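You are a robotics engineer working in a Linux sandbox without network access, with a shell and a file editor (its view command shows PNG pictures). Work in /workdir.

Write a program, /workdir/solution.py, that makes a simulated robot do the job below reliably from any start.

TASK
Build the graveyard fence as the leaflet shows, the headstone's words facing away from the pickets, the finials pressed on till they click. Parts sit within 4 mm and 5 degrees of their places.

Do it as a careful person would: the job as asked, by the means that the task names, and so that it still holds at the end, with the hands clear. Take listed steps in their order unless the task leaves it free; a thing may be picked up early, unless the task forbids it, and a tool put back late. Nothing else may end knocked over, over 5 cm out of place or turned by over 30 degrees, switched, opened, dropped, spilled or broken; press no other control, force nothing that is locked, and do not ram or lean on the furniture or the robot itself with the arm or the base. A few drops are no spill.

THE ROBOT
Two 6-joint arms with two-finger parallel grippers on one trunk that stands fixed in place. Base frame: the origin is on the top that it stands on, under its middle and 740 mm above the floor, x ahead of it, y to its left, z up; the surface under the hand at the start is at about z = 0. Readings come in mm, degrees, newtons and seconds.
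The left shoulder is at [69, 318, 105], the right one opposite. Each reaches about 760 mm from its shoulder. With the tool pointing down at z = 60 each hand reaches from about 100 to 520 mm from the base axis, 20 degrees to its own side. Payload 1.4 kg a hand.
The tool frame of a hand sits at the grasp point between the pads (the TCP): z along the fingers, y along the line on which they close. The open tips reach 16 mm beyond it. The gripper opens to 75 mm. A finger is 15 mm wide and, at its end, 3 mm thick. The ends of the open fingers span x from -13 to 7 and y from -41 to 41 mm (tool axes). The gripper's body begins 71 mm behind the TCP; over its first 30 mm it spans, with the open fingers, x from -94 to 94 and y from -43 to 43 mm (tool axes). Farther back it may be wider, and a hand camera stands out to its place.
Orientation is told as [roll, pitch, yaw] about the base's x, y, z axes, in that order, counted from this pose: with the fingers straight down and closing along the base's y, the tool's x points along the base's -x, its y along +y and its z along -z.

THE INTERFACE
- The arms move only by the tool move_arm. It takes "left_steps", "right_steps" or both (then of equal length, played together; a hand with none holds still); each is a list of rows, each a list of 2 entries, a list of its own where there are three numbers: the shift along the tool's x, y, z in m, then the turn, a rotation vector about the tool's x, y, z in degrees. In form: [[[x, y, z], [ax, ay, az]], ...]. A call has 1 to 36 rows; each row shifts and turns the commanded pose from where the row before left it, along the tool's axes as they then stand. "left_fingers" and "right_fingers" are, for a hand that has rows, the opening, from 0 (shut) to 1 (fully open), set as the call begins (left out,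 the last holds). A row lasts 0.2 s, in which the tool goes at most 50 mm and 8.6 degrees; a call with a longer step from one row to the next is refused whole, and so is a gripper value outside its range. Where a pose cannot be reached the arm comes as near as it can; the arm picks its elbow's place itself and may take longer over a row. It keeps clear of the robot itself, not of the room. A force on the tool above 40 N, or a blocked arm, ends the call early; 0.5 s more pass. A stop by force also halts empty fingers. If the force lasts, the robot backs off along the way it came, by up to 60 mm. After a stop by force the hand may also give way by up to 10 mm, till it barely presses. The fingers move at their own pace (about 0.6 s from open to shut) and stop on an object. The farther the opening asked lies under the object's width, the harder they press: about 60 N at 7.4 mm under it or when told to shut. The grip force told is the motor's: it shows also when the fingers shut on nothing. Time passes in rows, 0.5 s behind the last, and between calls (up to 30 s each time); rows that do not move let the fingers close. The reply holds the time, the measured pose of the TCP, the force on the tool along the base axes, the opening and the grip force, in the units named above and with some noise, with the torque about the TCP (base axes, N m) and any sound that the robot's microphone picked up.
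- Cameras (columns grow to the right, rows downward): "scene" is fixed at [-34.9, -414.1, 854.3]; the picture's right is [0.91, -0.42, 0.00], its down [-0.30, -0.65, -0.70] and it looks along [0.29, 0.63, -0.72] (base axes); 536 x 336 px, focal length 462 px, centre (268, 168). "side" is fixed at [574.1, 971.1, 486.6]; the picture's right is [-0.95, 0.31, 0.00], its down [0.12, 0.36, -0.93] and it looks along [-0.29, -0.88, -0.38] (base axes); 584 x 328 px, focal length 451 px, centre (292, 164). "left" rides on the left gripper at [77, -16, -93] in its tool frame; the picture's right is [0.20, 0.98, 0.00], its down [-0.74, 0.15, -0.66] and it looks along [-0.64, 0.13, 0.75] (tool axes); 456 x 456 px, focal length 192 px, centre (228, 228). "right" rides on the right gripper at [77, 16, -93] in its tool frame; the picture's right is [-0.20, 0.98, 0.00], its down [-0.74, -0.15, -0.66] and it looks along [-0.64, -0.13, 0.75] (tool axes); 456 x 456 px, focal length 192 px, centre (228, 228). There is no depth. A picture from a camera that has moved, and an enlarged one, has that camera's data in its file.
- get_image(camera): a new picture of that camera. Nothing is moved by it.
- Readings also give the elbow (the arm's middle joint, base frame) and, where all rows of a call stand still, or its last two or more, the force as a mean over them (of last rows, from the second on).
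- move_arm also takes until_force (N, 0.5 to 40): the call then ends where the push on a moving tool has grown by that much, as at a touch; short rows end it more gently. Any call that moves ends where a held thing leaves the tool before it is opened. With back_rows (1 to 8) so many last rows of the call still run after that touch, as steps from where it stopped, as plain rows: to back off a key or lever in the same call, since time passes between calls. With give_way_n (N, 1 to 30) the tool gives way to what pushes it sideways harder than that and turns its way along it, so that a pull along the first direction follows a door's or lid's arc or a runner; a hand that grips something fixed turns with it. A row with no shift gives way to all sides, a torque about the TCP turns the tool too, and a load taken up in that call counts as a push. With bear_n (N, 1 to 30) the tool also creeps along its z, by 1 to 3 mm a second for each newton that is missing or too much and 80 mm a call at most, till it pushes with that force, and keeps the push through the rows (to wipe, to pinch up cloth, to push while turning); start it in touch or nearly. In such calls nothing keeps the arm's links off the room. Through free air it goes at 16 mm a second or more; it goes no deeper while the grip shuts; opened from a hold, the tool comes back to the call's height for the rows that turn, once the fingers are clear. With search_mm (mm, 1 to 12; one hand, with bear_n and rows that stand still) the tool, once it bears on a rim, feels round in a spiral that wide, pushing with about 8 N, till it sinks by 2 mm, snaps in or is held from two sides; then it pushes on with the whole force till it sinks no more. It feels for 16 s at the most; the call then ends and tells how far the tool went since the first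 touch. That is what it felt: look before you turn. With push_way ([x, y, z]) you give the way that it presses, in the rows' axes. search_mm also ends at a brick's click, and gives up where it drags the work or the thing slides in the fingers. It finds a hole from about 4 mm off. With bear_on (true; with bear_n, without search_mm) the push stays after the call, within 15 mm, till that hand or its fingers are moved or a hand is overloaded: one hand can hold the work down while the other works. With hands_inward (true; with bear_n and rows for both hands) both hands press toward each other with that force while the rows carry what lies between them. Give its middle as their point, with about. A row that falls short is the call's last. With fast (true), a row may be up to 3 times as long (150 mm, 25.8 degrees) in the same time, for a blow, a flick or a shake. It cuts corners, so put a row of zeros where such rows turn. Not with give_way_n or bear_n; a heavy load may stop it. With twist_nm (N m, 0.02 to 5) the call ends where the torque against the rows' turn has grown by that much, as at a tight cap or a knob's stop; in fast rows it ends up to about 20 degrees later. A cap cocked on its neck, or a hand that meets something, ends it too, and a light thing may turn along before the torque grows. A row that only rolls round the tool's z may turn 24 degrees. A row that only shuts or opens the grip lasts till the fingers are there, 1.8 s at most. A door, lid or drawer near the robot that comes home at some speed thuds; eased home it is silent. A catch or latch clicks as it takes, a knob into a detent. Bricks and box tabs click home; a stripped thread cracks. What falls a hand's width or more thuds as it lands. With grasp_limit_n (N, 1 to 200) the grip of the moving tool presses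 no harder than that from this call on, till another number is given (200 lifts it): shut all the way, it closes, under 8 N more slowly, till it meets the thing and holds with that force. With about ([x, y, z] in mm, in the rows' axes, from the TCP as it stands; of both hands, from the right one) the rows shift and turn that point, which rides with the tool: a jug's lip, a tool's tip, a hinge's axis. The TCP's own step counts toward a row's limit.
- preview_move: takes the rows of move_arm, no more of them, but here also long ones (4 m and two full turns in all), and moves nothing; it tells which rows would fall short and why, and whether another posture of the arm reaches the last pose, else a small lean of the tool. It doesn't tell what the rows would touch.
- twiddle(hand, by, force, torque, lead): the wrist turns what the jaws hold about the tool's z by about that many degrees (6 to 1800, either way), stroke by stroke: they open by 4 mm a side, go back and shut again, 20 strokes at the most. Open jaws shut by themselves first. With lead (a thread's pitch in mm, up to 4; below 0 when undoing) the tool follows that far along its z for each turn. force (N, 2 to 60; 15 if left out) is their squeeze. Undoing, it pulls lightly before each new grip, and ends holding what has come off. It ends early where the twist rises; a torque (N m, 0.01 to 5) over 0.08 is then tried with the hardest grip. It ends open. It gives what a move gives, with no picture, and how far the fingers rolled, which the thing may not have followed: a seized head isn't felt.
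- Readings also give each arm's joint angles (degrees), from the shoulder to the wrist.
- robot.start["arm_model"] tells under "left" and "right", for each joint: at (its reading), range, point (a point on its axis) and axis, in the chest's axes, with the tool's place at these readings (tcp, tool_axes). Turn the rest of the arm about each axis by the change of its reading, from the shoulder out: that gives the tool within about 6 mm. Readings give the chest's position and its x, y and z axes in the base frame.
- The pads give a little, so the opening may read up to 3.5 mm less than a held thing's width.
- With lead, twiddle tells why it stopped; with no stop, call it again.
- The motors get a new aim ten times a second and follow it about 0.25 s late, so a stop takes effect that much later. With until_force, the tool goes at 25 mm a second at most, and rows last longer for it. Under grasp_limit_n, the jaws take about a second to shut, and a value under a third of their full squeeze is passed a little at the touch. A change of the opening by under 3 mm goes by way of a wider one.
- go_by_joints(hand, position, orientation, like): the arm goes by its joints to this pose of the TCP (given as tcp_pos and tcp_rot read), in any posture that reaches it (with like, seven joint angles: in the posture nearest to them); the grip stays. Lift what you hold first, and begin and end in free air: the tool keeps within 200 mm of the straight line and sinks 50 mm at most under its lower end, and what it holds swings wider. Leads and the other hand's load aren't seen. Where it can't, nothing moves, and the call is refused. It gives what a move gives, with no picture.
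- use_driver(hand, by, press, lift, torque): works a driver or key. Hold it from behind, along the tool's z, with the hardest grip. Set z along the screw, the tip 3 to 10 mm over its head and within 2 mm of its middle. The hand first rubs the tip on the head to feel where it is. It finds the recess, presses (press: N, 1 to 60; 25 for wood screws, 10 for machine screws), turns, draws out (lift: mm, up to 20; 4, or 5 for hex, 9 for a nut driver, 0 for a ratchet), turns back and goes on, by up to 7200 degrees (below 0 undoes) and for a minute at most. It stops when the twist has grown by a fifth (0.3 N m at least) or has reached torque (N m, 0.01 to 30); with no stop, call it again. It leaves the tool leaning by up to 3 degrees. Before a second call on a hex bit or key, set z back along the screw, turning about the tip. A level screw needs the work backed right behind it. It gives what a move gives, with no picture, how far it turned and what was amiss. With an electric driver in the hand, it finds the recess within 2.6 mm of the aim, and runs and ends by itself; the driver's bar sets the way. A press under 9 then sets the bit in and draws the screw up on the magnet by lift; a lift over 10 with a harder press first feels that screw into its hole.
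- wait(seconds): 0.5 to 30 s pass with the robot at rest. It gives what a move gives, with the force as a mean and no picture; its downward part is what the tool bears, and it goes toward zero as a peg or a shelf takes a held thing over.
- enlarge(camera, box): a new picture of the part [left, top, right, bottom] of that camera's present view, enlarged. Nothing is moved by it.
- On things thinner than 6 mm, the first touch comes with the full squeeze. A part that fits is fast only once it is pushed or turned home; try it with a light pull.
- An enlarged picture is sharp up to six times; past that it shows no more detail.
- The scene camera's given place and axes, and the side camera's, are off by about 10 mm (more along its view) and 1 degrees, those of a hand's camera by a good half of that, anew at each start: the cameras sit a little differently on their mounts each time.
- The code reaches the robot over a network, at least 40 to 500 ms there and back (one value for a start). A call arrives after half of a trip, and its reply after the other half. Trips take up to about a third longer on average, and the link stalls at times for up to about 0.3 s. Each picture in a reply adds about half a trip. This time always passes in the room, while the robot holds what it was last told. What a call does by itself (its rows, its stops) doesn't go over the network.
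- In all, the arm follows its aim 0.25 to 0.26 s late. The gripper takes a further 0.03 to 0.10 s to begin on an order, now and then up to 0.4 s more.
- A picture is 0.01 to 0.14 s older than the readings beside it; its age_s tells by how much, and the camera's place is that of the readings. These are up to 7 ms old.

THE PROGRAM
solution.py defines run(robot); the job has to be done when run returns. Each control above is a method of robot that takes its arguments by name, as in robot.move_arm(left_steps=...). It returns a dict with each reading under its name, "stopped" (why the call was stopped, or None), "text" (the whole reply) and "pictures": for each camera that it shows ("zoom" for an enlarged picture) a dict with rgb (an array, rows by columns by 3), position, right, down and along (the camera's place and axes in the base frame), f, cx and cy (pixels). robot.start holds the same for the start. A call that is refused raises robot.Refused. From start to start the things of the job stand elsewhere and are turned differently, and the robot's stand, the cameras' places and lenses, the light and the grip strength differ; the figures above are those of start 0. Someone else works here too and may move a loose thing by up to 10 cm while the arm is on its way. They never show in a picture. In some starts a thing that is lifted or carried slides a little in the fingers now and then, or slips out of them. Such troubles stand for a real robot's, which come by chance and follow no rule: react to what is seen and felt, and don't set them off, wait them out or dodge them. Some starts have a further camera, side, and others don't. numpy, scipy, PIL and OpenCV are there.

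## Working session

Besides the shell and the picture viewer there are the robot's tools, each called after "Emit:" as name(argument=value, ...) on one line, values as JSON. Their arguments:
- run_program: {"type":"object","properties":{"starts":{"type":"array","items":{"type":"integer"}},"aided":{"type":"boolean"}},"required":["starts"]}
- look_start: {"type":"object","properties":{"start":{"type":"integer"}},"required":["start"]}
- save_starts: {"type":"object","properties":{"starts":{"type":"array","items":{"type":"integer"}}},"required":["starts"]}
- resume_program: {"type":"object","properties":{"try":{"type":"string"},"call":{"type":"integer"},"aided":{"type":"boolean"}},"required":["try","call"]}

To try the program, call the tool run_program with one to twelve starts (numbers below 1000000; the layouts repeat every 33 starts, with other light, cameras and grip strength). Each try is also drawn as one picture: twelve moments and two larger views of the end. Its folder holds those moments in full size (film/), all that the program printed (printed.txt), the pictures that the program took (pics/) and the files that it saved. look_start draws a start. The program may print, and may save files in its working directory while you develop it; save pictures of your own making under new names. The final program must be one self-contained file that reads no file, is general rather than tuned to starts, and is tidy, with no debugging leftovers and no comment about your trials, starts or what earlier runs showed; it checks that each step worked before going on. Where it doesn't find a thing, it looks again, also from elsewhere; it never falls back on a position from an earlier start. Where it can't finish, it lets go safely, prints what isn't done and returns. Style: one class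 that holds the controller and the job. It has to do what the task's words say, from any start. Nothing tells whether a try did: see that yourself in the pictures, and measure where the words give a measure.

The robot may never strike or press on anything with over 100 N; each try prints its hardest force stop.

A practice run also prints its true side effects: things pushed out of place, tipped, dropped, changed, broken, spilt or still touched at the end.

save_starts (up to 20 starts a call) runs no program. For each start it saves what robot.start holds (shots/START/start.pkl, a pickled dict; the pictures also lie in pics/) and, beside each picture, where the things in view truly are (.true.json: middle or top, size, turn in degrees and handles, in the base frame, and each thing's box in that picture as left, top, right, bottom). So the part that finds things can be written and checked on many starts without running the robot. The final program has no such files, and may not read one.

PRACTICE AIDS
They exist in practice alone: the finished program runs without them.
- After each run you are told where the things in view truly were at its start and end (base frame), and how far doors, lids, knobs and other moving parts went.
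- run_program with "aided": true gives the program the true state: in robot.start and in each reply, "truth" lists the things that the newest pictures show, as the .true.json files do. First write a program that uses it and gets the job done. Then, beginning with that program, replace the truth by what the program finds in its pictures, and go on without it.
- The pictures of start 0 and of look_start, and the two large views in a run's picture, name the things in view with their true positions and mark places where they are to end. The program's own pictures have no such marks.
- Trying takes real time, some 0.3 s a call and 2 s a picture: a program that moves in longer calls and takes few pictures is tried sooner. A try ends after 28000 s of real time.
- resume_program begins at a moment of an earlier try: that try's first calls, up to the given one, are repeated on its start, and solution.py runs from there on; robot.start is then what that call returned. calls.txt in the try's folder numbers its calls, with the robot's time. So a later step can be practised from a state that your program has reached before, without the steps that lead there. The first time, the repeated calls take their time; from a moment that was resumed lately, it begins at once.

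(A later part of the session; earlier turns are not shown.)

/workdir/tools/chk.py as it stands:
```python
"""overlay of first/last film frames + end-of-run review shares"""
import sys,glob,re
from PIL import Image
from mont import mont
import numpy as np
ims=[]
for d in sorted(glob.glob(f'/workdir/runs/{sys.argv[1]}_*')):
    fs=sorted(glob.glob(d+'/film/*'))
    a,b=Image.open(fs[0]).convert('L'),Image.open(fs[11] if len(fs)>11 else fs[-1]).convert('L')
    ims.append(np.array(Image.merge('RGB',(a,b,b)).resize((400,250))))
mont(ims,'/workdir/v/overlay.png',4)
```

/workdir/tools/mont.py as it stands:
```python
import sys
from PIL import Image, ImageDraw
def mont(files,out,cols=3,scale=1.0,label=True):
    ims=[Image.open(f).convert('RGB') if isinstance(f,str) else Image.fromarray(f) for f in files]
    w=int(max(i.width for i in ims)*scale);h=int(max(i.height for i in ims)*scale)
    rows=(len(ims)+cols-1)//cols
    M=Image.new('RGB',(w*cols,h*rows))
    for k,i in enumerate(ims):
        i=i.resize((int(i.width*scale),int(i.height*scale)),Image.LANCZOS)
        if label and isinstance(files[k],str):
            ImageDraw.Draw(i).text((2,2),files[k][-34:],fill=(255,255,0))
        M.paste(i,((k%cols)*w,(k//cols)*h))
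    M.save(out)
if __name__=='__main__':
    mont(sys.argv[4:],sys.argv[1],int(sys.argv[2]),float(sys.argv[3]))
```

Emit:
run_program(starts=[661,662,664,665,667,668,670,671,673,675,676])

```text
start 661: the program ran to its end; ended at 804 s after 509 calls; force stops 0; side effects: none; picture: runs/047_start661/film.png
truly, at the start (base frame, mm): short picket middle [222.0, 453.0, 74.0], turned -90.0 degrees; tall picket middle [278.0, 453.0, 89.0], turned -90.0 degrees; tall picket middle [278.0, 397.0, 89.0], turned -90.0 degrees; short picket middle [222.0, 397.0, 74.0], turned -90.0 degrees; fence cross rail middle [400.0, 384.0, 6.0], turned -78.0 degrees; small headstone middle [330.0, 15.0, 44.0], turned -90.0 degrees; finial middle [209.0, 31.0, 24.0], turned 125.0 degrees; finial middle [84.0, 150.0, 24.0], turned -74.0 degrees; finial middle [147.0, 6.0, 24.0], turned 159.0 degrees; finial middle [344.0, 182.0, 24.0], turned 67.0 degrees; bat body middle [257.0, -335.0, 42.0], turned -180.0 degrees; bat leaflet middle [614.0, -335.0, 133.0], turned -90.0 degrees; bat head middle [312.0, -123.0, 25.0], turned -150.0 degrees; right bat wing middle [234.0, -176.0, 8.0], turned 180.0 degrees
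truly, at the end (base frame, mm): short picket middle [256.0, 310.0, 80.0], turned -147.0 degrees; tall picket middle [256.0, 250.0, 95.0], turned -135.0 degrees; tall picket middle [256.0, 190.0, 95.0], turned -138.0 degrees; short picket middle [256.0, 130.0, 80.0], turned -147.0 degrees; fence cross rail middle [256.0, 219.0, 116.0], turned -91.0 degrees; small headstone middle [216.0, 220.0, 50.0], turned -90.0 degrees; finial middle [256.0, 310.0, 157.0], turned -175.0 degrees; finial middle [256.0, 190.0, 187.0], turned -26.0 degrees; finial middle [256.0, 130.0, 157.0], turned -160.0 degrees; finial middle [256.0, 250.0, 187.0], turned 135.0 degrees
The fence is built.

start 662: the program ran to its end; ended at 800 s after 456 calls; force stops 0; side effects: none; picture: runs/047_start662/film.png
truly, at the start (base frame, mm): short picket middle [222.0, 353.0, 74.0], turned -90.0 degrees; tall picket middle [278.0, 353.0, 89.0], turned -90.0 degrees; tall picket middle [278.0, 298.0, 89.0], turned -81.0 degrees; short picket middle [222.0, 297.0, 74.0], turned -90.0 degrees; fence cross rail middle [377.0, 102.0, 6.0], turned -114.0 degrees; small headstone middle [330.0, -85.0, 44.0], turned -90.0 degrees; finial middle [410.0, -132.0, 24.0], turned -86.0 degrees; finial middle [159.0, 52.0, 24.0], turned -94.0 degrees; finial middle [150.0, 1.0, 24.0], turned -59.0 degrees; finial middle [419.0, -43.0, 24.0], turned 101.0 degrees; bat head middle [312.0, -223.0, 25.0], turned -150.0 degrees; fence leaflet middle [581.0, 237.0, 133.0], turned -96.0 degrees; right bat wing middle [234.0, -277.0, 8.0], turned 180.0 degrees; bat body middle [257.0, -435.0, 42.0], turned 180.0 degrees; bat leaflet middle [614.0, -435.0, 133.0], turned -90.0 degrees
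truly, at the end (base frame, mm): short picket middle [256.0, 210.0, 80.0], turned -164.0 degrees; tall picket middle [256.0, 150.0, 95.0], turned -137.0 degrees; tall picket middle [256.0, 90.0, 95.0], turned -156.0 degrees; short picket middle [256.0, 30.0, 80.0], turned -120.0 degrees; fence cross rail middle [256.0, 119.0, 116.0], turned -90.0 degrees; small headstone middle [216.0, 120.0, 50.0], turned -89.0 degrees; finial middle [256.0, 210.0, 157.0], turned -53.0 degrees; finial middle [256.0, 150.0, 187.0], turned -94.0 degrees; finial middle [256.0, 30.0, 157.0], turned -46.0 degrees; finial middle [256.0, 90.0, 187.0], turned 88.0 degrees; bat body middle [257.0, -435.0, 42.0], turned 180.0 degrees; bat leaflet middle [614.0, -435.0, 133.0], turned -90.0 degrees
Setback: rail has shifted in the hand
The fence is built.

start 664: the program ran to its end; ended at 711 s after 440 calls; force stops 0; side effects: none; picture: runs/047_start664/film.png
truly, at the start (base frame, mm): short picket middle [222.0, 453.0, 74.0], turned -90.0 degrees; tall picket middle [278.0, 453.0, 89.0], turned -90.0 degrees; tall picket middle [278.0, 397.0, 89.0], turned -90.0 degrees; short picket middle [222.0, 397.0, 74.0], turned -90.0 degrees; fence cross rail middle [365.0, 181.0, 6.0], turned 58.0 degrees; small headstone middle [330.0, 15.0, 44.0], turned -90.0 degrees; finial middle [136.0, 192.0, 24.0], turned -111.0 degrees; finial middle [384.0, -18.0, 24.0], turned -141.0 degrees; finial middle [143.0, 115.0, 24.0], turned -146.0 degrees; finial middle [113.0, 67.0, 24.0], turned -24.0 degrees; bat body middle [257.0, -335.0, 42.0], turned -180.0 degrees; bat leaflet middle [614.0, -335.0, 133.0], turned -90.0 degrees; bat head middle [312.0, -123.0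, 25.0], turned -150.0 degrees; right bat wing middle [234.0, -176.0, 8.0], turned 180.0 degrees
truly, at the end (base frame, mm): short picket middle [256.0, 310.0, 80.0], turned -151.0 degrees; tall picket middle [256.0, 250.0, 95.0], turned -117.0 degrees; tall picket middle [256.0, 190.0, 95.0], turned -152.0 degrees; short picket middle [256.0, 130.0, 80.0], turned 167.0 degrees; fence cross rail middle [256.0, 219.0, 116.0], turned -90.0 degrees; small headstone middle [216.0, 220.0, 50.0], turned -89.0 degrees; finial middle [256.0, 310.0, 157.0], turned -102.0 degrees; finial middle [256.0, 130.0, 157.0], turned -175.0 degrees; finial middle [256.0, 250.0, 187.0], turned -147.0 degrees; finial middle [256.0, 190.0, 187.0], turned 67.0 degrees
The fence is built.

start 665: the program ran to its end; ended at 878 s after 466 calls; force stops 0; side effects: none; picture: runs/047_start665/film.png
truly, at the start (base frame, mm): short picket middle [222.0, 453.0, 74.0], turned -90.0 degrees; tall picket middle [278.0, 453.0, 89.0], turned -90.0 degrees; tall picket middle [278.0, 397.0, 89.0], turned -90.0 degrees; short picket middle [222.0, 397.0, 74.0], turned -90.0 degrees; fence cross rail middle [398.0, 358.0, 6.0], turned 96.0 degrees; small headstone middle [330.0, 15.0, 44.0], turned -90.0 degrees; finial middle [541.0, 64.0, 24.0], turned 0.0 degrees; finial middle [132.0, 43.0, 24.0], turned 30.0 degrees; finial middle [321.0, 260.0, 24.0], turned 99.0 degrees; finial middle [130.0, 187.0, 24.0], turned -141.0 degrees; bat body middle [257.0, -335.0, 42.0], turned -180.0 degrees; bat leaflet middle [614.0, -335.0, 133.0], turned -90.0 degrees; bat head middle [312.0, -123.0, 25.0], turned -150.0 degrees; right bat wing middle [234.0, -176.0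, 8.0], turned 180.0 degrees
truly, at the end (base frame, mm): short picket middle [256.0, 310.0, 80.0], turned -151.0 degrees; tall picket middle [256.0, 250.0, 95.0], turned -120.0 degrees; tall picket middle [256.0, 190.0, 95.0], turned -134.0 degrees; short picket middle [256.0, 130.0, 80.0], turned 178.0 degrees; fence cross rail middle [257.0, 219.0, 116.0], turned 90.0 degrees; small headstone middle [216.0, 220.0, 50.0], turned -89.0 degrees; finial middle [256.0, 250.0, 187.0], turned -42.0 degrees; finial middle [256.0, 130.0, 157.0], turned 63.0 degrees; finial middle [256.0, 190.0, 187.0], turned 168.0 degrees; finial middle [256.0, 310.0, 157.0], turned -138.0 degrees
Setback: rail is not where it was
The fence is built.

start 667: the program ran to its end; ended at 741 s after 486 calls; force stops 0; side effects: none; picture: runs/047_start667/film.png
truly, at the start (base frame, mm): short picket middle [222.0, 353.0, 74.0], turned -90.0 degrees; tall picket middle [278.0, 353.0, 89.0], turned -90.0 degrees; tall picket middle [279.0, 297.0, 89.0], turned -81.0 degrees; short picket middle [222.0, 297.0, 74.0], turned -90.0 degrees; fence cross rail middle [376.0, 172.0, 6.0], turned 75.0 degrees; small headstone middle [330.0, -85.0, 44.0], turned -90.0 degrees; finial middle [221.0, -54.0, 24.0], turned -69.0 degrees; finial middle [36.0, 95.0, 24.0], turned -156.0 degrees; finial middle [75.0, -33.0, 24.0], turned 91.0 degrees; finial middle [85.0, 97.0, 24.0], turned 166.0 degrees; bat head middle [312.0, -223.0, 25.0], turned -150.0 degrees; right bat wing middle [234.0, -277.0, 8.0], turned 180.0 degrees; bat body middle [257.0, -435.0, 42.0], turned 180.0 degrees; bat leaflet middle [614.0, -435.0, 133.0], turned -90.0 degrees; fence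 leaflet middle [623.0, 83.0, 133.0], turned -90.0 degrees
truly, at the end (base frame, mm): short picket middle [256.0, 210.0, 80.0], turned -164.0 degrees; tall picket middle [256.0, 150.0, 95.0], turned -137.0 degrees; tall picket middle [256.0, 90.0, 95.0], turned -123.0 degrees; short picket middle [256.0, 30.0, 80.0], turned -135.0 degrees; fence cross rail middle [256.0, 119.0, 116.0], turned 89.0 degrees; small headstone middle [216.0, 120.0, 50.0], turned -89.0 degrees; finial middle [256.0, 30.0, 157.0], turned -46.0 degrees; finial middle [256.0, 150.0, 187.0], turned -138.0 degrees; finial middle [257.0, 210.0, 157.0], turned -176.0 degrees; finial middle [256.0, 90.0, 187.0], turned -106.0 degrees
Setback: rail is not where it was
Setback: finial 2 is not where it was
The fence is built.

start 668: the program ran to its end; ended at 755 s after 483 calls; force stops 0; side effects: none; picture: runs/047_start668/film.png
truly, at the start (base frame, mm): short picket middle [222.0, 453.0, 74.0], turned -90.0 degrees; tall picket middle [278.0, 453.0, 89.0], turned -90.0 degrees; tall picket middle [278.0, 397.0, 89.0], turned -90.0 degrees; short picket middle [222.0, 397.0, 74.0], turned -90.0 degrees; fence cross rail middle [367.0, 234.0, 6.0], turned 92.0 degrees; small headstone middle [330.0, 15.0, 44.0], turned -90.0 degrees; finial middle [44.0, 97.0, 24.0], turned 178.0 degrees; finial middle [105.0, -29.0, 24.0], turned -118.0 degrees; finial middle [137.0, 186.0, 24.0], turned 108.0 degrees; finial middle [205.0, -35.0, 24.0], turned -41.0 degrees; bat body middle [257.0, -335.0, 42.0], turned -180.0 degrees; bat leaflet middle [614.0, -335.0, 133.0], turned -90.0 degrees; bat head middle [312.0, -123.0, 25.0], turned -150.0 degrees;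 right bat wing middle [234.0, -176.0, 8.0], turned 180.0 degrees
truly, at the end (base frame, mm): short picket middle [256.0, 310.0, 80.0], turned -135.0 degrees; tall picket middle [256.0, 250.0, 95.0], turned -148.0 degrees; tall picket middle [256.0, 190.0, 95.0], turned -135.0 degrees; short picket middle [256.0, 130.0, 80.0], turned -179.0 degrees; fence cross rail middle [257.0, 219.0, 116.0], turned 90.0 degrees; small headstone middle [216.0, 220.0, 50.0], turned -90.0 degrees; finial middle [256.0, 250.0, 187.0], turned -152.0 degrees; finial middle [256.0, 310.0, 157.0], turned 0.0 degrees; finial middle [256.0, 190.0, 187.0], turned -180.0 degrees; finial middle [256.0, 130.0, 157.0], turned -11.0 degrees
The fence is built.

start 670: the program ran to its end; ended at 768 s after 526 calls; force stops 0; side effects: none; picture: runs/047_start670/film.png
truly, at the start (base frame, mm): short picket middle [222.0, 353.0, 74.0], turned -90.0 degrees; tall picket middle [278.0, 353.0, 89.0], turned -90.0 degrees; tall picket middle [278.0, 297.0, 89.0], turned -81.0 degrees; short picket middle [222.0, 297.0, 74.0], turned -90.0 degrees; fence cross rail middle [329.0, 146.0, 6.0], turned -87.0 degrees; small headstone middle [330.0, -85.0, 44.0], turned -90.0 degrees; finial middle [400.0, 114.0, 24.0], turned -16.0 degrees; finial middle [87.0, -103.0, 24.0], turned -38.0 degrees; finial middle [134.0, 209.0, 24.0], turned 99.0 degrees; finial middle [419.0, -64.0, 24.0], turned 73.0 degrees; bat head middle [312.0, -223.0, 25.0], turned -150.0 degrees; right bat wing middle [234.0, -277.0, 8.0], turned 180.0 degrees; bat body middle [257.0, -435.0, 42.0], turned 180.0 degrees; bat leaflet middle [614.0, -435.0, 133.0], turned -90.0 degrees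; fence leaflet middle [599.0, 42.0, 133.0], turned -93.0 degrees
truly, at the end (base frame, mm): short picket middle [256.0, 210.0, 80.0], turned -165.0 degrees; tall picket middle [256.0, 150.0, 95.0], turned -147.0 degrees; tall picket middle [256.0, 90.0, 95.0], turned -138.0 degrees; short picket middle [256.0, 30.0, 80.0], turned -164.0 degrees; fence cross rail middle [256.0, 120.0, 116.0], turned -90.0 degrees; small headstone middle [216.0, 120.0, 50.0], turned -89.0 degrees; finial middle [256.0, 150.0, 187.0], turned 14.0 degrees; finial middle [256.0, 30.0, 157.0], turned -10.0 degrees; finial middle [256.0, 90.0, 187.0], turned 19.0 degrees; finial middle [256.0, 210.0, 157.0], turned 85.0 degrees
The fence is built.

start 671: the program ran to its end; ended at 844 s after 452 calls; force stops 0; side effects: none; picture: runs/047_start671/film.png
truly, at the start (base frame, mm): short picket middle [222.0, 353.0, 74.0], turned -90.0 degrees; tall picket middle [278.0, 353.0, 89.0], turned -90.0 degrees; tall picket middle [278.0, 298.0, 89.0], turned -81.0 degrees; short picket middle [222.0, 297.0, 74.0], turned -90.0 degrees; fence cross rail middle [398.0, 77.0, 6.0], turned 88.0 degrees; small headstone middle [330.0, -85.0, 44.0], turned -90.0 degrees; finial middle [102.0, 82.0, 24.0], turned 153.0 degrees; finial middle [145.0, 149.0, 24.0], turned -49.0 degrees; finial middle [189.0, -85.0, 24.0], turned 129.0 degrees; finial middle [240.0, -125.0, 24.0], turned 25.0 degrees; bat head middle [312.0, -223.0, 25.0], turned -150.0 degrees; right bat wing middle [234.0, -277.0, 8.0], turned 180.0 degrees; bat body middle [257.0, -435.0, 42.0], turned 180.0 degrees; bat leaflet middle [614.0, -435.0, 133.0], turned -90.0 degrees; fence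 leaflet middle [583.0, 40.0, 133.0], turned -82.0 degrees
truly, at the end (base frame, mm): short picket middle [256.0, 210.0, 80.0], turned -167.0 degrees; tall picket middle [256.0, 150.0, 95.0], turned -150.0 degrees; tall picket middle [256.0, 90.0, 95.0], turned -138.0 degrees; short picket middle [256.0, 30.0, 80.0], turned -163.0 degrees; fence cross rail middle [257.0, 119.0, 116.0], turned 90.0 degrees; small headstone middle [216.0, 120.0, 50.0], turned -90.0 degrees; finial middle [256.0, 90.0, 187.0], turned -150.0 degrees; finial middle [256.0, 150.0, 187.0], turned -92.0 degrees; finial middle [256.0, 210.0, 157.0], turned 171.0 degrees; finial middle [256.0, 30.0, 157.0], turned 40.0 degrees
The fence is built.

start 673: the program ran to its end; ended at 692 s after 473 calls; force stops 0; side effects: none; picture: runs/047_start673/film.png
truly, at the start (base frame, mm): short picket middle [222.0, 353.0, 74.0], turned -90.0 degrees; tall picket middle [278.0, 353.0, 89.0], turned -90.0 degrees; tall picket middle [278.0, 297.0, 89.0], turned -81.0 degrees; short picket middle [222.0, 297.0, 74.0], turned -90.0 degrees; fence cross rail middle [362.0, 266.0, 6.0], turned -91.0 degrees; small headstone middle [330.0, -85.0, 44.0], turned -90.0 degrees; finial middle [180.0, 250.0, 24.0], turned -43.0 degrees; finial middle [62.0, 52.0, 24.0], turned -112.0 degrees; finial middle [352.0, 97.0, 24.0], turned 25.0 degrees; finial middle [162.0, -99.0, 24.0], turned 68.0 degrees; bat head middle [312.0, -223.0, 25.0], turned -150.0 degrees; right bat wing middle [234.0, -277.0, 8.0], turned 180.0 degrees; bat body middle [257.0, -435.0, 42.0], turned 180.0 degrees; bat leaflet middle [614.0, -435.0, 133.0], turned -90.0 degrees; fence leaflet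 middle [576.0, 26.0, 133.0], turned -104.0 degrees
truly, at the end (base frame, mm): short picket middle [256.0, 210.0, 80.0], turned -164.0 degrees; tall picket middle [256.0, 150.0, 95.0], turned -151.0 degrees; tall picket middle [256.0, 90.0, 95.0], turned -144.0 degrees; short picket middle [256.0, 30.0, 80.0], turned -163.0 degrees; fence cross rail middle [256.0, 119.0, 116.0], turned -90.0 degrees; small headstone middle [216.0, 120.0, 50.0], turned -90.0 degrees; finial middle [256.0, 210.0, 157.0], turned 0.0 degrees; finial middle [256.0, 90.0, 187.0], turned -35.0 degrees; finial middle [256.0, 150.0, 187.0], turned 88.0 degrees; finial middle [256.0, 30.0, 157.0], turned 90.0 degrees
The fence is built.

start 675: the program ran to its end; ended at 677 s after 446 calls; force stops 0; side effects: none; picture: runs/047_start675/film.png
truly, at the start (base frame, mm): short picket middle [222.0, 403.0, 74.0], turned -90.0 degrees; tall picket middle [278.0, 403.0, 89.0], turned -90.0 degrees; tall picket middle [278.0, 347.0, 89.0], turned -90.0 degrees; short picket middle [222.0, 347.0, 74.0], turned -90.0 degrees; fence cross rail middle [365.0, 260.0, 6.0], turned -99.0 degrees; small headstone middle [330.0, -35.0, 44.0], turned -90.0 degrees; finial middle [87.0, -13.0, 24.0], turned 166.0 degrees; finial middle [139.0, 13.0, 24.0], turned 175.0 degrees; finial middle [121.0, 161.0, 24.0], turned -153.0 degrees; finial middle [409.0, 79.0, 24.0], turned -104.0 degrees; bat head middle [312.0, -173.0, 25.0], turned -150.0 degrees; bat body middle [257.0, -385.0, 42.0], turned -180.0 degrees; right bat wing middle [234.0, -226.0, 8.0], turned 180.0 degrees; bat leaflet middle [614.0, -385.0, 133.0], turned -90.0 degrees; fence leaflet middle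 [569.0, 104.0, 133.0], turned -96.0 degrees
truly, at the end (base frame, mm): short picket middle [256.0, 260.0, 80.0], turned 163.0 degrees; tall picket middle [256.0, 200.0, 95.0], turned -148.0 degrees; tall picket middle [256.0, 140.0, 95.0], turned -151.0 degrees; short picket middle [256.0, 80.0, 80.0], turned -179.0 degrees; fence cross rail middle [256.0, 169.0, 116.0], turned -90.0 degrees; small headstone middle [216.0, 170.0, 50.0], turned -89.0 degrees; finial middle [256.0, 80.0, 157.0], turned 102.0 degrees; finial middle [256.0, 260.0, 157.0], turned -125.0 degrees; finial middle [256.0, 140.0, 187.0], turned -157.0 degrees; finial middle [256.0, 200.0, 187.0], turned -73.0 degrees
The fence is built.

start 676: the program ran to its end; ended at 802 s after 460 calls; force stops 0; side effects: none; picture: runs/047_start676/film.png
truly, at the start (base frame, mm): short picket middle [222.0, 453.0, 74.0], turned -90.0 degrees; tall picket middle [278.0, 453.0, 89.0], turned -90.0 degrees; tall picket middle [278.0, 397.0, 89.0], turned -90.0 degrees; short picket middle [222.0, 397.0, 74.0], turned -90.0 degrees; fence cross rail middle [407.0, 14.0, 6.0], turned 94.0 degrees; small headstone middle [330.0, 15.0, 44.0], turned -90.0 degrees; finial middle [380.0, 291.0, 24.0], turned -138.0 degrees; finial middle [174.0, 287.0, 24.0], turned 128.0 degrees; finial middle [146.0, 146.0, 24.0], turned 59.0 degrees; finial middle [221.0, 45.0, 24.0], turned 86.0 degrees; bat body middle [257.0, -335.0, 42.0], turned -180.0 degrees; bat head middle [312.0, -123.0, 25.0], turned -150.0 degrees; bat leaflet middle [614.0, -335.0, 133.0], turned -90.0 degrees; right bat wing middle [234.0, -176.0, 8.0], turned 180.0 degrees
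truly, at the end (base frame, mm): short picket middle [256.0, 310.0, 80.0], turned -168.0 degrees; tall picket middle [256.0, 250.0, 95.0], turned -135.0 degrees; tall picket middle [256.0, 190.0, 95.0], turned -136.0 degrees; short picket middle [256.0, 130.0, 80.0], turned 178.0 degrees; fence cross rail middle [256.0, 219.0, 116.0], turned 90.0 degrees; small headstone middle [216.0, 220.0, 50.0], turned -90.0 degrees; finial middle [256.0, 250.0, 187.0], turned -95.0 degrees; finial middle [256.0, 190.0, 187.0], turned 129.0 degrees; finial middle [256.0, 310.0, 157.0], turned 76.0 degrees; finial middle [256.0, 130.0, 157.0], turned 117.0 degrees
The fence is built.
```

```bash
cd /workdir && md5sum solution.py final_v5.py && wc -l solution.py && tools/py chk.py 047 2>&1 | tail -30; ls -d */ | head -40
```

```text
3ff979cf0c3445381fbfdb62eba0df9f  solution.py
3ff979cf0c3445381fbfdb62eba0df9f  final_v5.py
2009 solution.py
pics/
runs/
shots/
src/
src_bak1/
src_bak2/
src_bak3/
src_bak4/
src_v1/
src_v2/
src_v3/
start0/
tools/
v/
```

View /workdir/v/overlay.png

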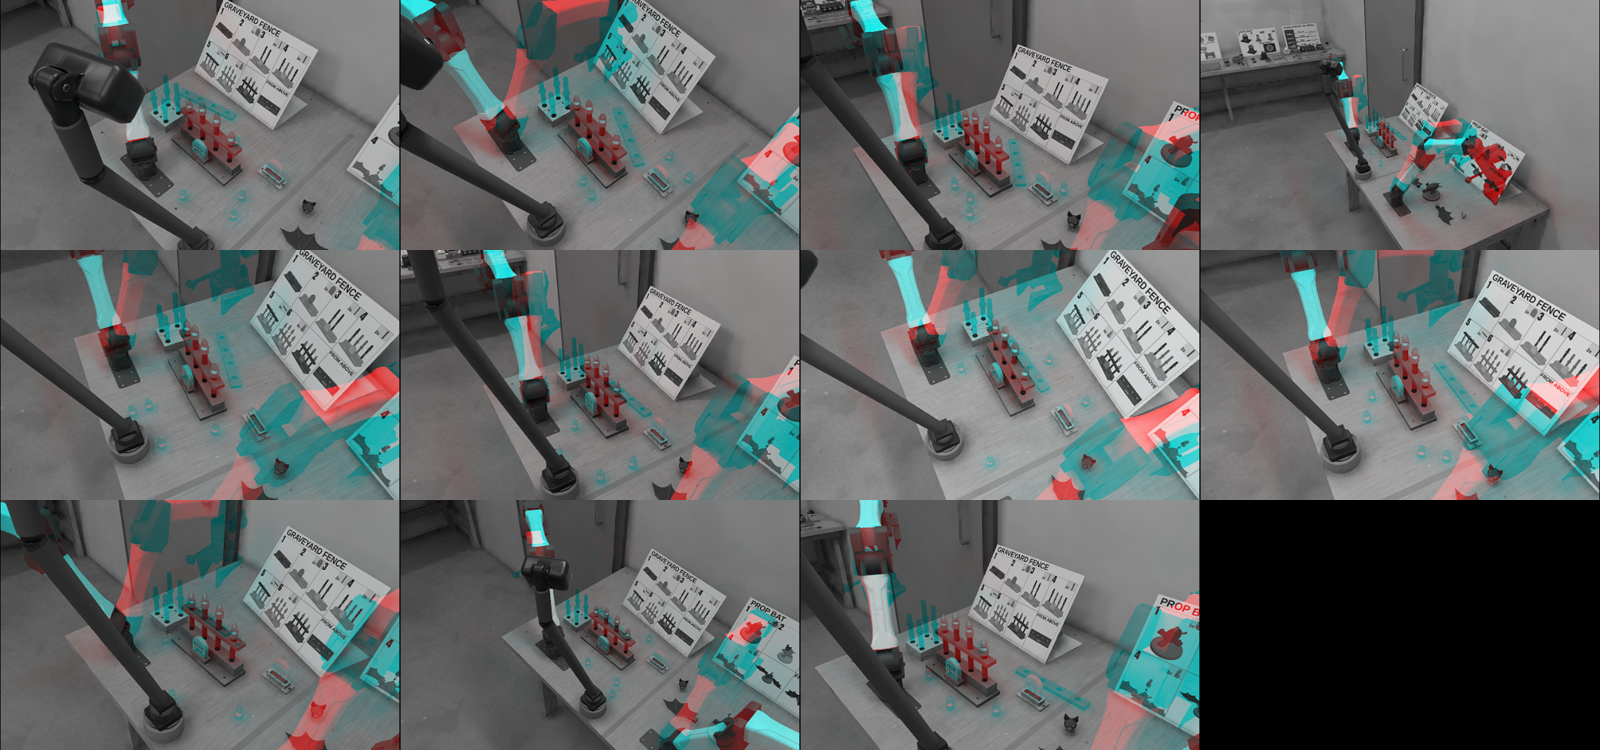

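```bash
cd /workdir && cat tools/chk.py | head -60; ls -la v/overlay.png; ls runs | tail -5; ls runs/047* | head -20
```

```text
"""overlay of first/last film frames + end-of-run review shares"""
import sys,glob,re
from PIL import Image
from mont import mont
import numpy as np
ims=[]
for d in sorted(glob.glob(f'/workdir/runs/{sys.argv[1]}_*')):
    fs=sorted(glob.glob(d+'/film/*'))
    a,b=Image.open(fs[0]).convert('L'),Image.open(fs[11] if len(fs)>11 else fs[-1]).convert('L')
    ims.append(np.array(Image.merge('RGB',(a,b,b)).resize((400,250))))
mont(ims,'/workdir/v/overlay.png',4)
-rw-r--r-- 1 agent agent 1325042 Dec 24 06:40 v/overlay.png
047_start670
047_start671
047_start673
047_start675
047_start676
runs/047_start661:
calls.txt
film
film.png
pics
printed.txt
solution.py

runs/047_start662:
calls.txt
film
film.png
pics
printed.txt
solution.py

runs/047_start664:
calls.txt
film
film.png
```

Emit:
run_program(starts=[677,679,680,682,683,685,686,688,690,691,692])

```text
start 677: the program ran to its end; ended at 969 s after 572 calls; force stops 0; side effects: none; picture: runs/048_start677/film.png
truly, at the start (base frame, mm): short picket middle [222.0, 353.0, 74.0], turned -90.0 degrees; tall picket middle [278.0, 353.0, 89.0], turned -90.0 degrees; tall picket middle [278.0, 298.0, 89.0], turned -81.0 degrees; short picket middle [222.0, 297.0, 74.0], turned -90.0 degrees; fence cross rail middle [140.0, 234.0, 6.0], turned 90.0 degrees; small headstone middle [330.0, -85.0, 44.0], turned -90.0 degrees; finial middle [75.0, -158.0, 24.0], turned -39.0 degrees; finial middle [333.0, -6.0, 24.0], turned -134.0 degrees; finial middle [162.0, -32.0, 24.0], turned 108.0 degrees; finial middle [398.0, 66.0, 24.0], turned -5.0 degrees; bat head middle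 [312.0, -223.0, 25.0], turned -150.0 degrees; fence leaflet middle [561.0, 182.0, 133.0], turned -96.0 degrees; right bat wing middle [234.0, -277.0, 8.0], turned 180.0 degrees; bat body middle [257.0, -435.0, 42.0], turned 180.0 degrees; bat leaflet middle [614.0, -435.0, 133.0], turned -90.0 degrees
truly, at the end (base frame, mm): short picket middle [256.0, 210.0, 80.0], turned -168.0 degrees; tall picket middle [256.0, 150.0, 95.0], turned -133.0 degrees; tall picket middle [256.0, 90.0, 95.0], turned -137.0 degrees; short picket middle [256.0, 30.0, 80.0], turned -151.0 degrees; fence cross rail middle [257.0, 119.0, 116.0], turned -90.0 degrees; small headstone middle [216.0, 120.0, 50.0], turned -90.0 degrees; finial middle [256.0, 210.0, 157.0], turned 31.0 degrees; finial middle [256.0, 90.0, 187.0], turned -101.0 degrees; finial middle [256.0, 30.0, 157.0], turned 108.0 degrees; finial middle [256.0, 150.0, 187.0], turned 10.0 degrees; bat body middle [257.0, -435.0, 42.0], turned 180.0 degrees
The fence is built.

start 679: the program ran to its end; ended at 1371 s after 926 calls; force stops 0; side effects: none; picture: runs/048_start679/film.png
truly, at the start (base frame, mm): short picket middle [222.0, 403.0, 74.0], turned -90.0 degrees; tall picket middle [278.0, 403.0, 89.0], turned -90.0 degrees; tall picket middle [278.0, 347.0, 89.0], turned -90.0 degrees; short picket middle [222.0, 347.0, 74.0], turned -90.0 degrees; fence cross rail middle [402.0, 129.0, 6.0], turned 128.0 degrees; small headstone middle [330.0, -35.0, 44.0], turned -90.0 degrees; finial middle [138.0, 181.0, 24.0], turned 18.0 degrees; finial middle [431.0, -8.0, 24.0], turned -118.0 degrees; finial middle [142.0, 122.0, 24.0], turned 115.0 degrees; finial middle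 [167.0, -64.0, 24.0], turned -171.0 degrees; bat head middle [312.0, -173.0, 25.0], turned -150.0 degrees; bat body middle [257.0, -385.0, 42.0], turned -180.0 degrees; right bat wing middle [234.0, -226.0, 8.0], turned 180.0 degrees; bat leaflet middle [614.0, -385.0, 133.0], turned -90.0 degrees
truly, at the end (base frame, mm): short picket middle [256.0, 260.0, 80.0], turned -107.0 degrees; tall picket middle [256.0, 200.0, 95.0], turned -137.0 degrees; tall picket middle [256.0, 140.0, 95.0], turned -144.0 degrees; short picket middle [256.0, 80.0, 80.0], turned 178.0 degrees; fence cross rail middle [256.0, 169.0, 116.0], turned 90.0 degrees; small headstone middle [216.0, 170.0, 50.0], turned -91.0 degrees; finial middle [256.0, 140.0, 187.0], turned 105.0 degrees; finial middle [256.0, 260.0, 157.0], turned -94.0 degrees; finial middle [256.0, 200.0, 187.0], turned -141.0 degrees; finial middle [256.0, 80.0, 157.0], turned -145.0 degrees; bat body middle [257.0, -385.0, 42.0], turned -180.0 degrees
Setback: stone does not go in
Setback: tall 0 is not held well
The fence is built.

start 680: the program ran to its end; ended at 823 s after 536 calls; force stops 0; side effects: none; picture: runs/048_start680/film.png
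truly, at the start (base frame, mm): short picket middle [222.0, 553.0, 74.0], turned -90.0 degrees; tall picket middle [278.0, 553.0, 89.0], turned -90.0 degrees; tall picket middle [278.0, 497.0, 89.0], turned -90.0 degrees; short picket middle [222.0, 497.0, 74.0], turned -90.0 degrees; fence cross rail middle [400.0, 345.0, 6.0], turned 52.0 degrees; small headstone middle [330.0, 115.0, 44.0], turned -90.0 degrees; finial middle [460.0, 170.0, 24.0], turned 151.0 degrees; finial middle [161.0, 265.0, 24.0], turned -60.0 degrees; finial middle [157.0, 31.0, 24.0], turned -20.0 degrees; finial middle [36.0, 115.0, 24.0], turned -52.0 degrees; bat body middle [257.0, -235.0, 42.0], turned -180.0 degrees; bat leaflet middle [614.0, -235.0, 133.0], turned -90.0 degrees; fence leaflet middle [625.0, 333.0, 133.0], turned -89.0 degrees; right bat wing middle [234.0, -76.0, 8.0], turned 180.0 degrees; bat head middle [312.0, -23.0, 25.0], turned -150.0 degrees
truly, at the end (base frame, mm): short picket middle [256.0, 230.0, 80.0], turned -150.0 degrees; tall picket middle [256.0, 290.0, 95.0], turned -168.0 degrees; tall picket middle [256.0, 350.0, 95.0], turned -152.0 degrees; short picket middle [256.0, 410.0, 80.0], turned -119.0 degrees; fence cross rail middle [256.0, 320.0, 116.0], turned 90.0 degrees; small headstone middle [216.0, 320.0, 50.0], turned -90.0 degrees; finial middle [256.0, 350.0, 187.0], turned -173.0 degrees; finial middle [256.0, 410.0, 157.0], turned -91.0 degrees; finial middle [256.0, 230.0, 157.0], turned 22.0 degrees; finial middle [256.0, 290.0, 187.0], turned 13.0 degrees
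The fence is built.

start 682: the program ran to its end; ended at 745 s after 506 calls; force stops 0; side effects: none; picture: runs/048_start682/film.png
truly, at the start (base frame, mm): short picket middle [222.0, 403.0, 74.0], turned -90.0 degrees; tall picket middle [278.0, 403.0, 89.0], turned -90.0 degrees; tall picket middle [278.0, 347.0, 89.0], turned -90.0 degrees; short picket middle [222.0, 347.0, 74.0], turned -90.0 degrees; fence cross rail middle [383.0, 219.0, 6.0], turned 105.0 degrees; small headstone middle [330.0, -35.0, 44.0], turned -90.0 degrees; finial middle [147.0, -69.0, 24.0], turned 128.0 degrees; finial middle [479.0, -87.0, 24.0], turned -82.0 degrees; finial middle [375.0, 62.0, 24.0], turned 102.0 degrees; finial middle [136.0, 97.0, 24.0], turned -152.0 degrees; bat head middle [312.0, -173.0, 25.0], turned -150.0 degrees; bat body middle [257.0, -385.0, 42.0], turned -180.0 degrees; right bat wing middle [234.0, -226.0, 8.0], turned 180.0 degrees; bat leaflet middle [614.0, -385.0, 133.0], turned -90.0 degrees
truly, at the end (base frame, mm): short picket middle [256.0, 260.0, 80.0], turned 167.0 degrees; tall picket middle [256.0, 200.0, 95.0], turned -153.0 degrees; tall picket middle [256.0, 140.0, 95.0], turned -151.0 degrees; short picket middle [256.0, 80.0, 80.0], turned -180.0 degrees; fence cross rail middle [257.0, 170.0, 116.0], turned -90.0 degrees; small headstone middle [216.0, 170.0, 50.0], turned -89.0 degrees; finial middle [256.0, 80.0, 157.0], turned 143.0 degrees; finial middle [256.0, 260.0, 157.0], turned -59.0 degrees; finial middle [256.0, 200.0, 187.0], turned 150.0 degrees; finial middle [256.0, 140.0, 187.0], turned -89.0 degrees; bat body middle [257.0, -385.0, 42.0], turned -180.0 degrees
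Setback: stopped in row 13 (left hand): the held thing left the tool; the commanded pose is now the measured one
The fence is built.

start 683: the program ran to its end; ended at 921 s after 528 calls; force stops 0; side effects: none; picture: runs/048_start683/film.png
truly, at the start (base frame, mm): short picket middle [222.0, 553.0, 74.0], turned -90.0 degrees; tall picket middle [278.0, 553.0, 89.0], turned -90.0 degrees; tall picket middle [278.0, 497.0, 89.0], turned -90.0 degrees; short picket middle [222.0, 497.0, 74.0], turned -90.0 degrees; fence cross rail middle [391.0, 299.0, 6.0], turned 104.0 degrees; small headstone middle [330.0, 115.0, 44.0], turned -90.0 degrees; finial middle [252.0, 30.0, 24.0], turned -114.0 degrees; finial middle [111.0, 11.0, 24.0], turned -109.0 degrees; finial middle [27.0, 166.0, 24.0], turned -32.0 degrees; finial middle [158.0, 343.0, 24.0], turned 47.0 degrees; bat body middle [257.0, -235.0, 42.0], turned -180.0 degrees; fence leaflet middle [602.0, 318.0, 133.0], turned -90.0 degrees; bat leaflet middle [614.0, -235.0, 133.0], turned -90.0 degrees; right bat wing middle [234.0, -76.0, 8.0], turned 180.0 degrees; bat head middle [312.0, -23.0, 25.0], turned -150.0 degrees
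truly, at the end (base frame, mm): short picket middle [256.0, 230.0, 80.0], turned -153.0 degrees; tall picket middle [256.0, 290.0, 95.0], turned -151.0 degrees; tall picket middle [256.0, 350.0, 95.0], turned -134.0 degrees; short picket middle [256.0, 410.0, 80.0], turned -122.0 degrees; fence cross rail middle [256.0, 320.0, 116.0], turned 90.0 degrees; small headstone middle [216.0, 320.0, 50.0], turned -90.0 degrees; finial middle [256.0, 230.0, 157.0], turned -71.0 degrees; finial middle [256.0, 410.0, 157.0], turned 58.0 degrees; finial middle [256.0, 350.0, 187.0], turned 17.0 degrees; finial middle [256.0, 290.0, 187.0], turned -26.0 degrees
Setback: a pose was out of reach
The fence is built.

start 685: the program ran to its end; ended at 866 s after 452 calls; force stops 0; side effects: none; picture: runs/048_start685/film.png
truly, at the start (base frame, mm): short picket middle [222.0, 353.0, 74.0], turned -90.0 degrees; tall picket middle [278.0, 353.0, 89.0], turned -90.0 degrees; tall picket middle [278.0, 297.0, 89.0], turned -81.0 degrees; short picket middle [222.0, 297.0, 74.0], turned -90.0 degrees; fence cross rail middle [326.0, 124.0, 6.0], turned -90.0 degrees; small headstone middle [330.0, -85.0, 44.0], turned -90.0 degrees; finial middle [385.0, 255.0, 24.0], turned 9.0 degrees; finial middle [180.0, -67.0, 24.0], turned -120.0 degrees; finial middle [57.0, 75.0, 24.0], turned 102.0 degrees; finial middle [157.0, 63.0, 24.0], turned -51.0 degrees; bat head middle [312.0, -223.0, 25.0], turned -150.0 degrees; right bat wing middle [234.0, -277.0, 8.0], turned 180.0 degrees; fence leaflet middle [579.0, 180.0, 133.0], turned -85.0 degrees; bat body middle [257.0, -435.0, 42.0], turned 180.0 degrees; bat leaflet middle [614.0, -435.0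, 133.0], turned -90.0 degrees
truly, at the end (base frame, mm): short picket middle [256.0, 210.0, 80.0], turned -162.0 degrees; tall picket middle [256.0, 150.0, 95.0], turned -151.0 degrees; tall picket middle [256.0, 90.0, 95.0], turned -141.0 degrees; short picket middle [256.0, 30.0, 80.0], turned -166.0 degrees; fence cross rail middle [256.0, 119.0, 116.0], turned -91.0 degrees; small headstone middle [216.0, 120.0, 50.0], turned -90.0 degrees; finial middle [256.0, 150.0, 187.0], turned -6.0 degrees; finial middle [256.0, 30.0, 157.0], turned -132.0 degrees; finial middle [256.0, 90.0, 187.0], turned -178.0 degrees; finial middle [256.0, 210.0, 157.0], turned -46.0 degrees; bat body middle [257.0, -435.0, 42.0], turned 180.0 degrees; bat leaflet middle [614.0, -435.0, 133.0], turned -90.0 degrees
The fence is built.

start 686: the program ran to its end; ended at 782 s after 508 calls; force stops 0; side effects: none; picture: runs/048_start686/film.png
truly, at the start (base frame, mm): short picket middle [222.0, 353.0, 74.0], turned -90.0 degrees; tall picket middle [278.0, 353.0, 89.0], turned -90.0 degrees; tall picket middle [278.0, 297.0, 89.0], turned -81.0 degrees; short picket middle [222.0, 297.0, 74.0], turned -90.0 degrees; fence cross rail middle [377.0, 102.0, 6.0], turned -47.0 degrees; small headstone middle [330.0, -85.0, 44.0], turned -90.0 degrees; finial middle [482.0, -96.0, 24.0], turned -170.0 degrees; finial middle [370.0, -157.0, 24.0], turned 168.0 degrees; finial middle [62.0, -96.0, 24.0], turned 0.0 degrees; finial middle [165.0, 98.0, 24.0], turned -16.0 degrees; bat head middle [312.0, -223.0, 25.0], turned -150.0 degrees; fence leaflet middle [592.0, 206.0, 133.0], turned -91.0 degrees; right bat wing middle [234.0, -277.0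, 8.0], turned 180.0 degrees; bat body middle [257.0, -435.0, 42.0], turned 180.0 degrees; bat leaflet middle [614.0, -435.0, 133.0], turned -90.0 degrees
truly, at the end (base frame, mm): short picket middle [256.0, 210.0, 80.0], turned -168.0 degrees; tall picket middle [256.0, 150.0, 95.0], turned -147.0 degrees; tall picket middle [256.0, 90.0, 95.0], turned -140.0 degrees; short picket middle [256.0, 30.0, 80.0], turned -164.0 degrees; fence cross rail middle [256.0, 119.0, 116.0], turned -90.0 degrees; small headstone middle [216.0, 120.0, 50.0], turned -90.0 degrees; finial middle [256.0, 30.0, 157.0], turned 156.0 degrees; finial middle [256.0, 210.0, 157.0], turned -155.0 degrees; finial middle [256.0, 90.0, 187.0], turned 85.0 degrees; finial middle [256.0, 150.0, 187.0], turned -46.0 degrees; bat body middle [257.0, -435.0, 42.0], turned 180.0 degrees
The fence is built.

start 688: the program ran to its end; ended at 941 s after 538 calls; force stops 0; side effects: none; picture: runs/048_start688/film.png
truly, at the start (base frame, mm): short picket middle [222.0, 353.0, 74.0], turned -90.0 degrees; tall picket middle [278.0, 353.0, 89.0], turned -90.0 degrees; tall picket middle [279.0, 297.0, 89.0], turned -80.0 degrees; short picket middle [222.0, 297.0, 74.0], turned -90.0 degrees; fence cross rail middle [412.0, 33.0, 6.0], turned -97.0 degrees; small headstone middle [330.0, -85.0, 44.0], turned -90.0 degrees; finial middle [128.0, 183.0, 24.0], turned -57.0 degrees; finial middle [80.0, 145.0, 24.0], turned -165.0 degrees; finial middle [175.0, 81.0, 24.0], turned 61.0 degrees; finial middle [189.0, -127.0, 24.0], turned 130.0 degrees; bat head middle [312.0, -223.0, 25.0], turned -150.0 degrees; right bat wing middle [234.0, -277.0, 8.0],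 turned 180.0 degrees; bat body middle [257.0, -435.0, 42.0], turned 180.0 degrees; fence leaflet middle [578.0, 146.0, 133.0], turned -95.0 degrees; bat leaflet middle [614.0, -435.0, 133.0], turned -90.0 degrees
truly, at the end (base frame, mm): short picket middle [256.0, 210.0, 80.0], turned -103.0 degrees; tall picket middle [256.0, 150.0, 95.0], turned -134.0 degrees; tall picket middle [256.0, 90.0, 95.0], turned -144.0 degrees; short picket middle [256.0, 30.0, 80.0], turned -148.0 degrees; fence cross rail middle [257.0, 119.0, 116.0], turned -90.0 degrees; small headstone middle [216.0, 120.0, 50.0], turned -90.0 degrees; finial middle [256.0, 90.0, 187.0], turned -104.0 degrees; finial middle [256.0, 210.0, 157.0], turned 178.0 degrees; finial middle [256.0, 150.0, 187.0], turned 12.0 degrees; finial middle [256.0, 30.0, 157.0], turned 147.0 degrees
The fence is built.

start 690: the program ran to its end; ended at 671 s after 480 calls; force stops 0; side effects: none; picture: runs/048_start690/film.png
truly, at the start (base frame, mm): short picket middle [222.0, 403.0, 74.0], turned -90.0 degrees; tall picket middle [278.0, 403.0, 89.0], turned -90.0 degrees; tall picket middle [278.0, 347.0, 89.0], turned -90.0 degrees; short picket middle [222.0, 347.0, 74.0], turned -90.0 degrees; fence cross rail middle [330.0, 170.0, 6.0], turned -90.0 degrees; small headstone middle [330.0, -35.0, 44.0], turned -90.0 degrees; finial middle [436.0, -4.0, 24.0], turned 87.0 degrees; finial middle [174.0, 10.0, 24.0], turned 131.0 degrees; finial middle [385.0, 195.0, 24.0], turned -165.0 degrees; finial middle [114.0, 33.0, 24.0], turned -113.0 degrees; bat head middle [312.0, -173.0, 25.0], turned -150.0 degrees; bat body middle [257.0, -385.0, 42.0], turned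 -180.0 degrees; right bat wing middle [234.0, -226.0, 8.0], turned 180.0 degrees; bat leaflet middle [614.0, -385.0, 133.0], turned -90.0 degrees
truly, at the end (base frame, mm): short picket middle [256.0, 260.0, 80.0], turned -119.0 degrees; tall picket middle [256.0, 200.0, 95.0], turned -134.0 degrees; tall picket middle [256.0, 140.0, 95.0], turned -149.0 degrees; short picket middle [256.0, 80.0, 80.0], turned -180.0 degrees; fence cross rail middle [256.0, 170.0, 116.0], turned -90.0 degrees; small headstone middle [216.0, 170.0, 50.0], turned -90.0 degrees; finial middle [256.0, 140.0, 187.0], turned 99.0 degrees; finial middle [256.0, 80.0, 157.0], turned 178.0 degrees; finial middle [256.0, 200.0, 187.0], turned -144.0 degrees; finial middle [256.0, 260.0, 157.0], turned -52.0 degrees; bat body middle [257.0, -385.0, 42.0], turned -180.0 degrees
The fence is built.

start 691: the program ran to its end; ended at 895 s after 568 calls; force stops 0; side effects: none; picture: runs/048_start691/film.png
truly, at the start (base frame, mm): short picket middle [222.0, 453.0, 74.0], turned -90.0 degrees; tall picket middle [278.0, 453.0, 89.0], turned -90.0 degrees; tall picket middle [278.0, 397.0, 89.0], turned -90.0 degrees; short picket middle [222.0, 397.0, 74.0], turned -90.0 degrees; fence cross rail middle [339.0, 230.0, 6.0], turned -99.0 degrees; small headstone middle [330.0, 15.0, 44.0], turned -90.0 degrees; finial middle [423.0, 118.0, 24.0], turned 83.0 degrees; finial middle [427.0, -15.0, 24.0], turned 37.0 degrees; finial middle [24.0, 169.0, 24.0], turned 52.0 degrees; finial middle [90.0, 155.0, 24.0], turned -101.0 degrees; bat body middle [257.0, -335.0, 42.0], turned -180.0 degrees; bat leaflet middle [614.0, -335.0, 133.0], turned -90.0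 degrees; bat head middle [312.0, -123.0, 25.0], turned -150.0 degrees; right bat wing middle [234.0, -176.0, 8.0], turned 180.0 degrees
truly, at the end (base frame, mm): short picket middle [256.0, 310.0, 80.0], turned -149.0 degrees; tall picket middle [256.0, 250.0, 95.0], turned -136.0 degrees; tall picket middle [256.0, 190.0, 95.0], turned -135.0 degrees; short picket middle [256.0, 130.0, 80.0], turned -148.0 degrees; fence cross rail middle [256.0, 220.0, 116.0], turned 90.0 degrees; small headstone middle [216.0, 220.0, 50.0], turned -90.0 degrees; finial middle [256.0, 250.0, 187.0], turned 63.0 degrees; finial middle [256.0, 130.0, 157.0], turned 54.0 degrees; finial middle [256.0, 310.0, 157.0], turned -144.0 degrees; finial middle [256.0, 190.0, 187.0], turned -79.0 degrees
Setback: tall 1 is not where it was
Setback: tall 1 is not where it was
Setback: tall 1 is not where it was
Not done: tall 1

start 692: the program ran to its end; ended at 709 s after 458 calls; force stops 0; side effects: none; picture: runs/048_start692/film.png
truly, at the start (base frame, mm): short picket middle [222.0, 353.0, 74.0], turned -90.0 degrees; tall picket middle [278.0, 353.0, 89.0], turned -90.0 degrees; tall picket middle [278.0, 297.0, 89.0], turned -82.0 degrees; short picket middle [222.0, 297.0, 74.0], turned -90.0 degrees; fence cross rail middle [382.0, 270.0, 6.0], turned 113.0 degrees; small headstone middle [330.0, -85.0, 44.0], turned -90.0 degrees; finial middle [78.0, 145.0, 24.0], turned 48.0 degrees; finial middle [139.0, 69.0, 24.0], turned 64.0 degrees; finial middle [174.0, -118.0, 24.0], turned 147.0 degrees; finial middle [413.0, -53.0, 24.0], turned -28.0 degrees; bat head middle [312.0, -223.0, 25.0], turned -150.0 degrees; right bat wing middle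 [234.0, -277.0, 8.0], turned 180.0 degrees; fence leaflet middle [608.0, 216.0, 133.0], turned -83.0 degrees; bat body middle [257.0, -435.0, 42.0], turned 180.0 degrees; bat leaflet middle [614.0, -435.0, 133.0], turned -90.0 degrees
truly, at the end (base frame, mm): short picket middle [256.0, 210.0, 80.0], turned -161.0 degrees; tall picket middle [256.0, 150.0, 95.0], turned -149.0 degrees; tall picket middle [256.0, 90.0, 95.0], turned -138.0 degrees; short picket middle [256.0, 30.0, 80.0], turned -179.0 degrees; fence cross rail middle [257.0, 119.0, 116.0], turned 90.0 degrees; small headstone middle [216.0, 120.0, 50.0], turned -90.0 degrees; finial middle [256.0, 150.0, 187.0], turned 63.0 degrees; finial middle [256.0, 90.0, 187.0], turned 50.0 degrees; finial middle [256.0, 30.0, 157.0], turned 163.0 degrees; finial middle [256.0, 210.0, 157.0], turned 12.0 degrees; bat body middle [257.0, -435.0, 42.0], turned 180.0 degrees
The fence is built.
```

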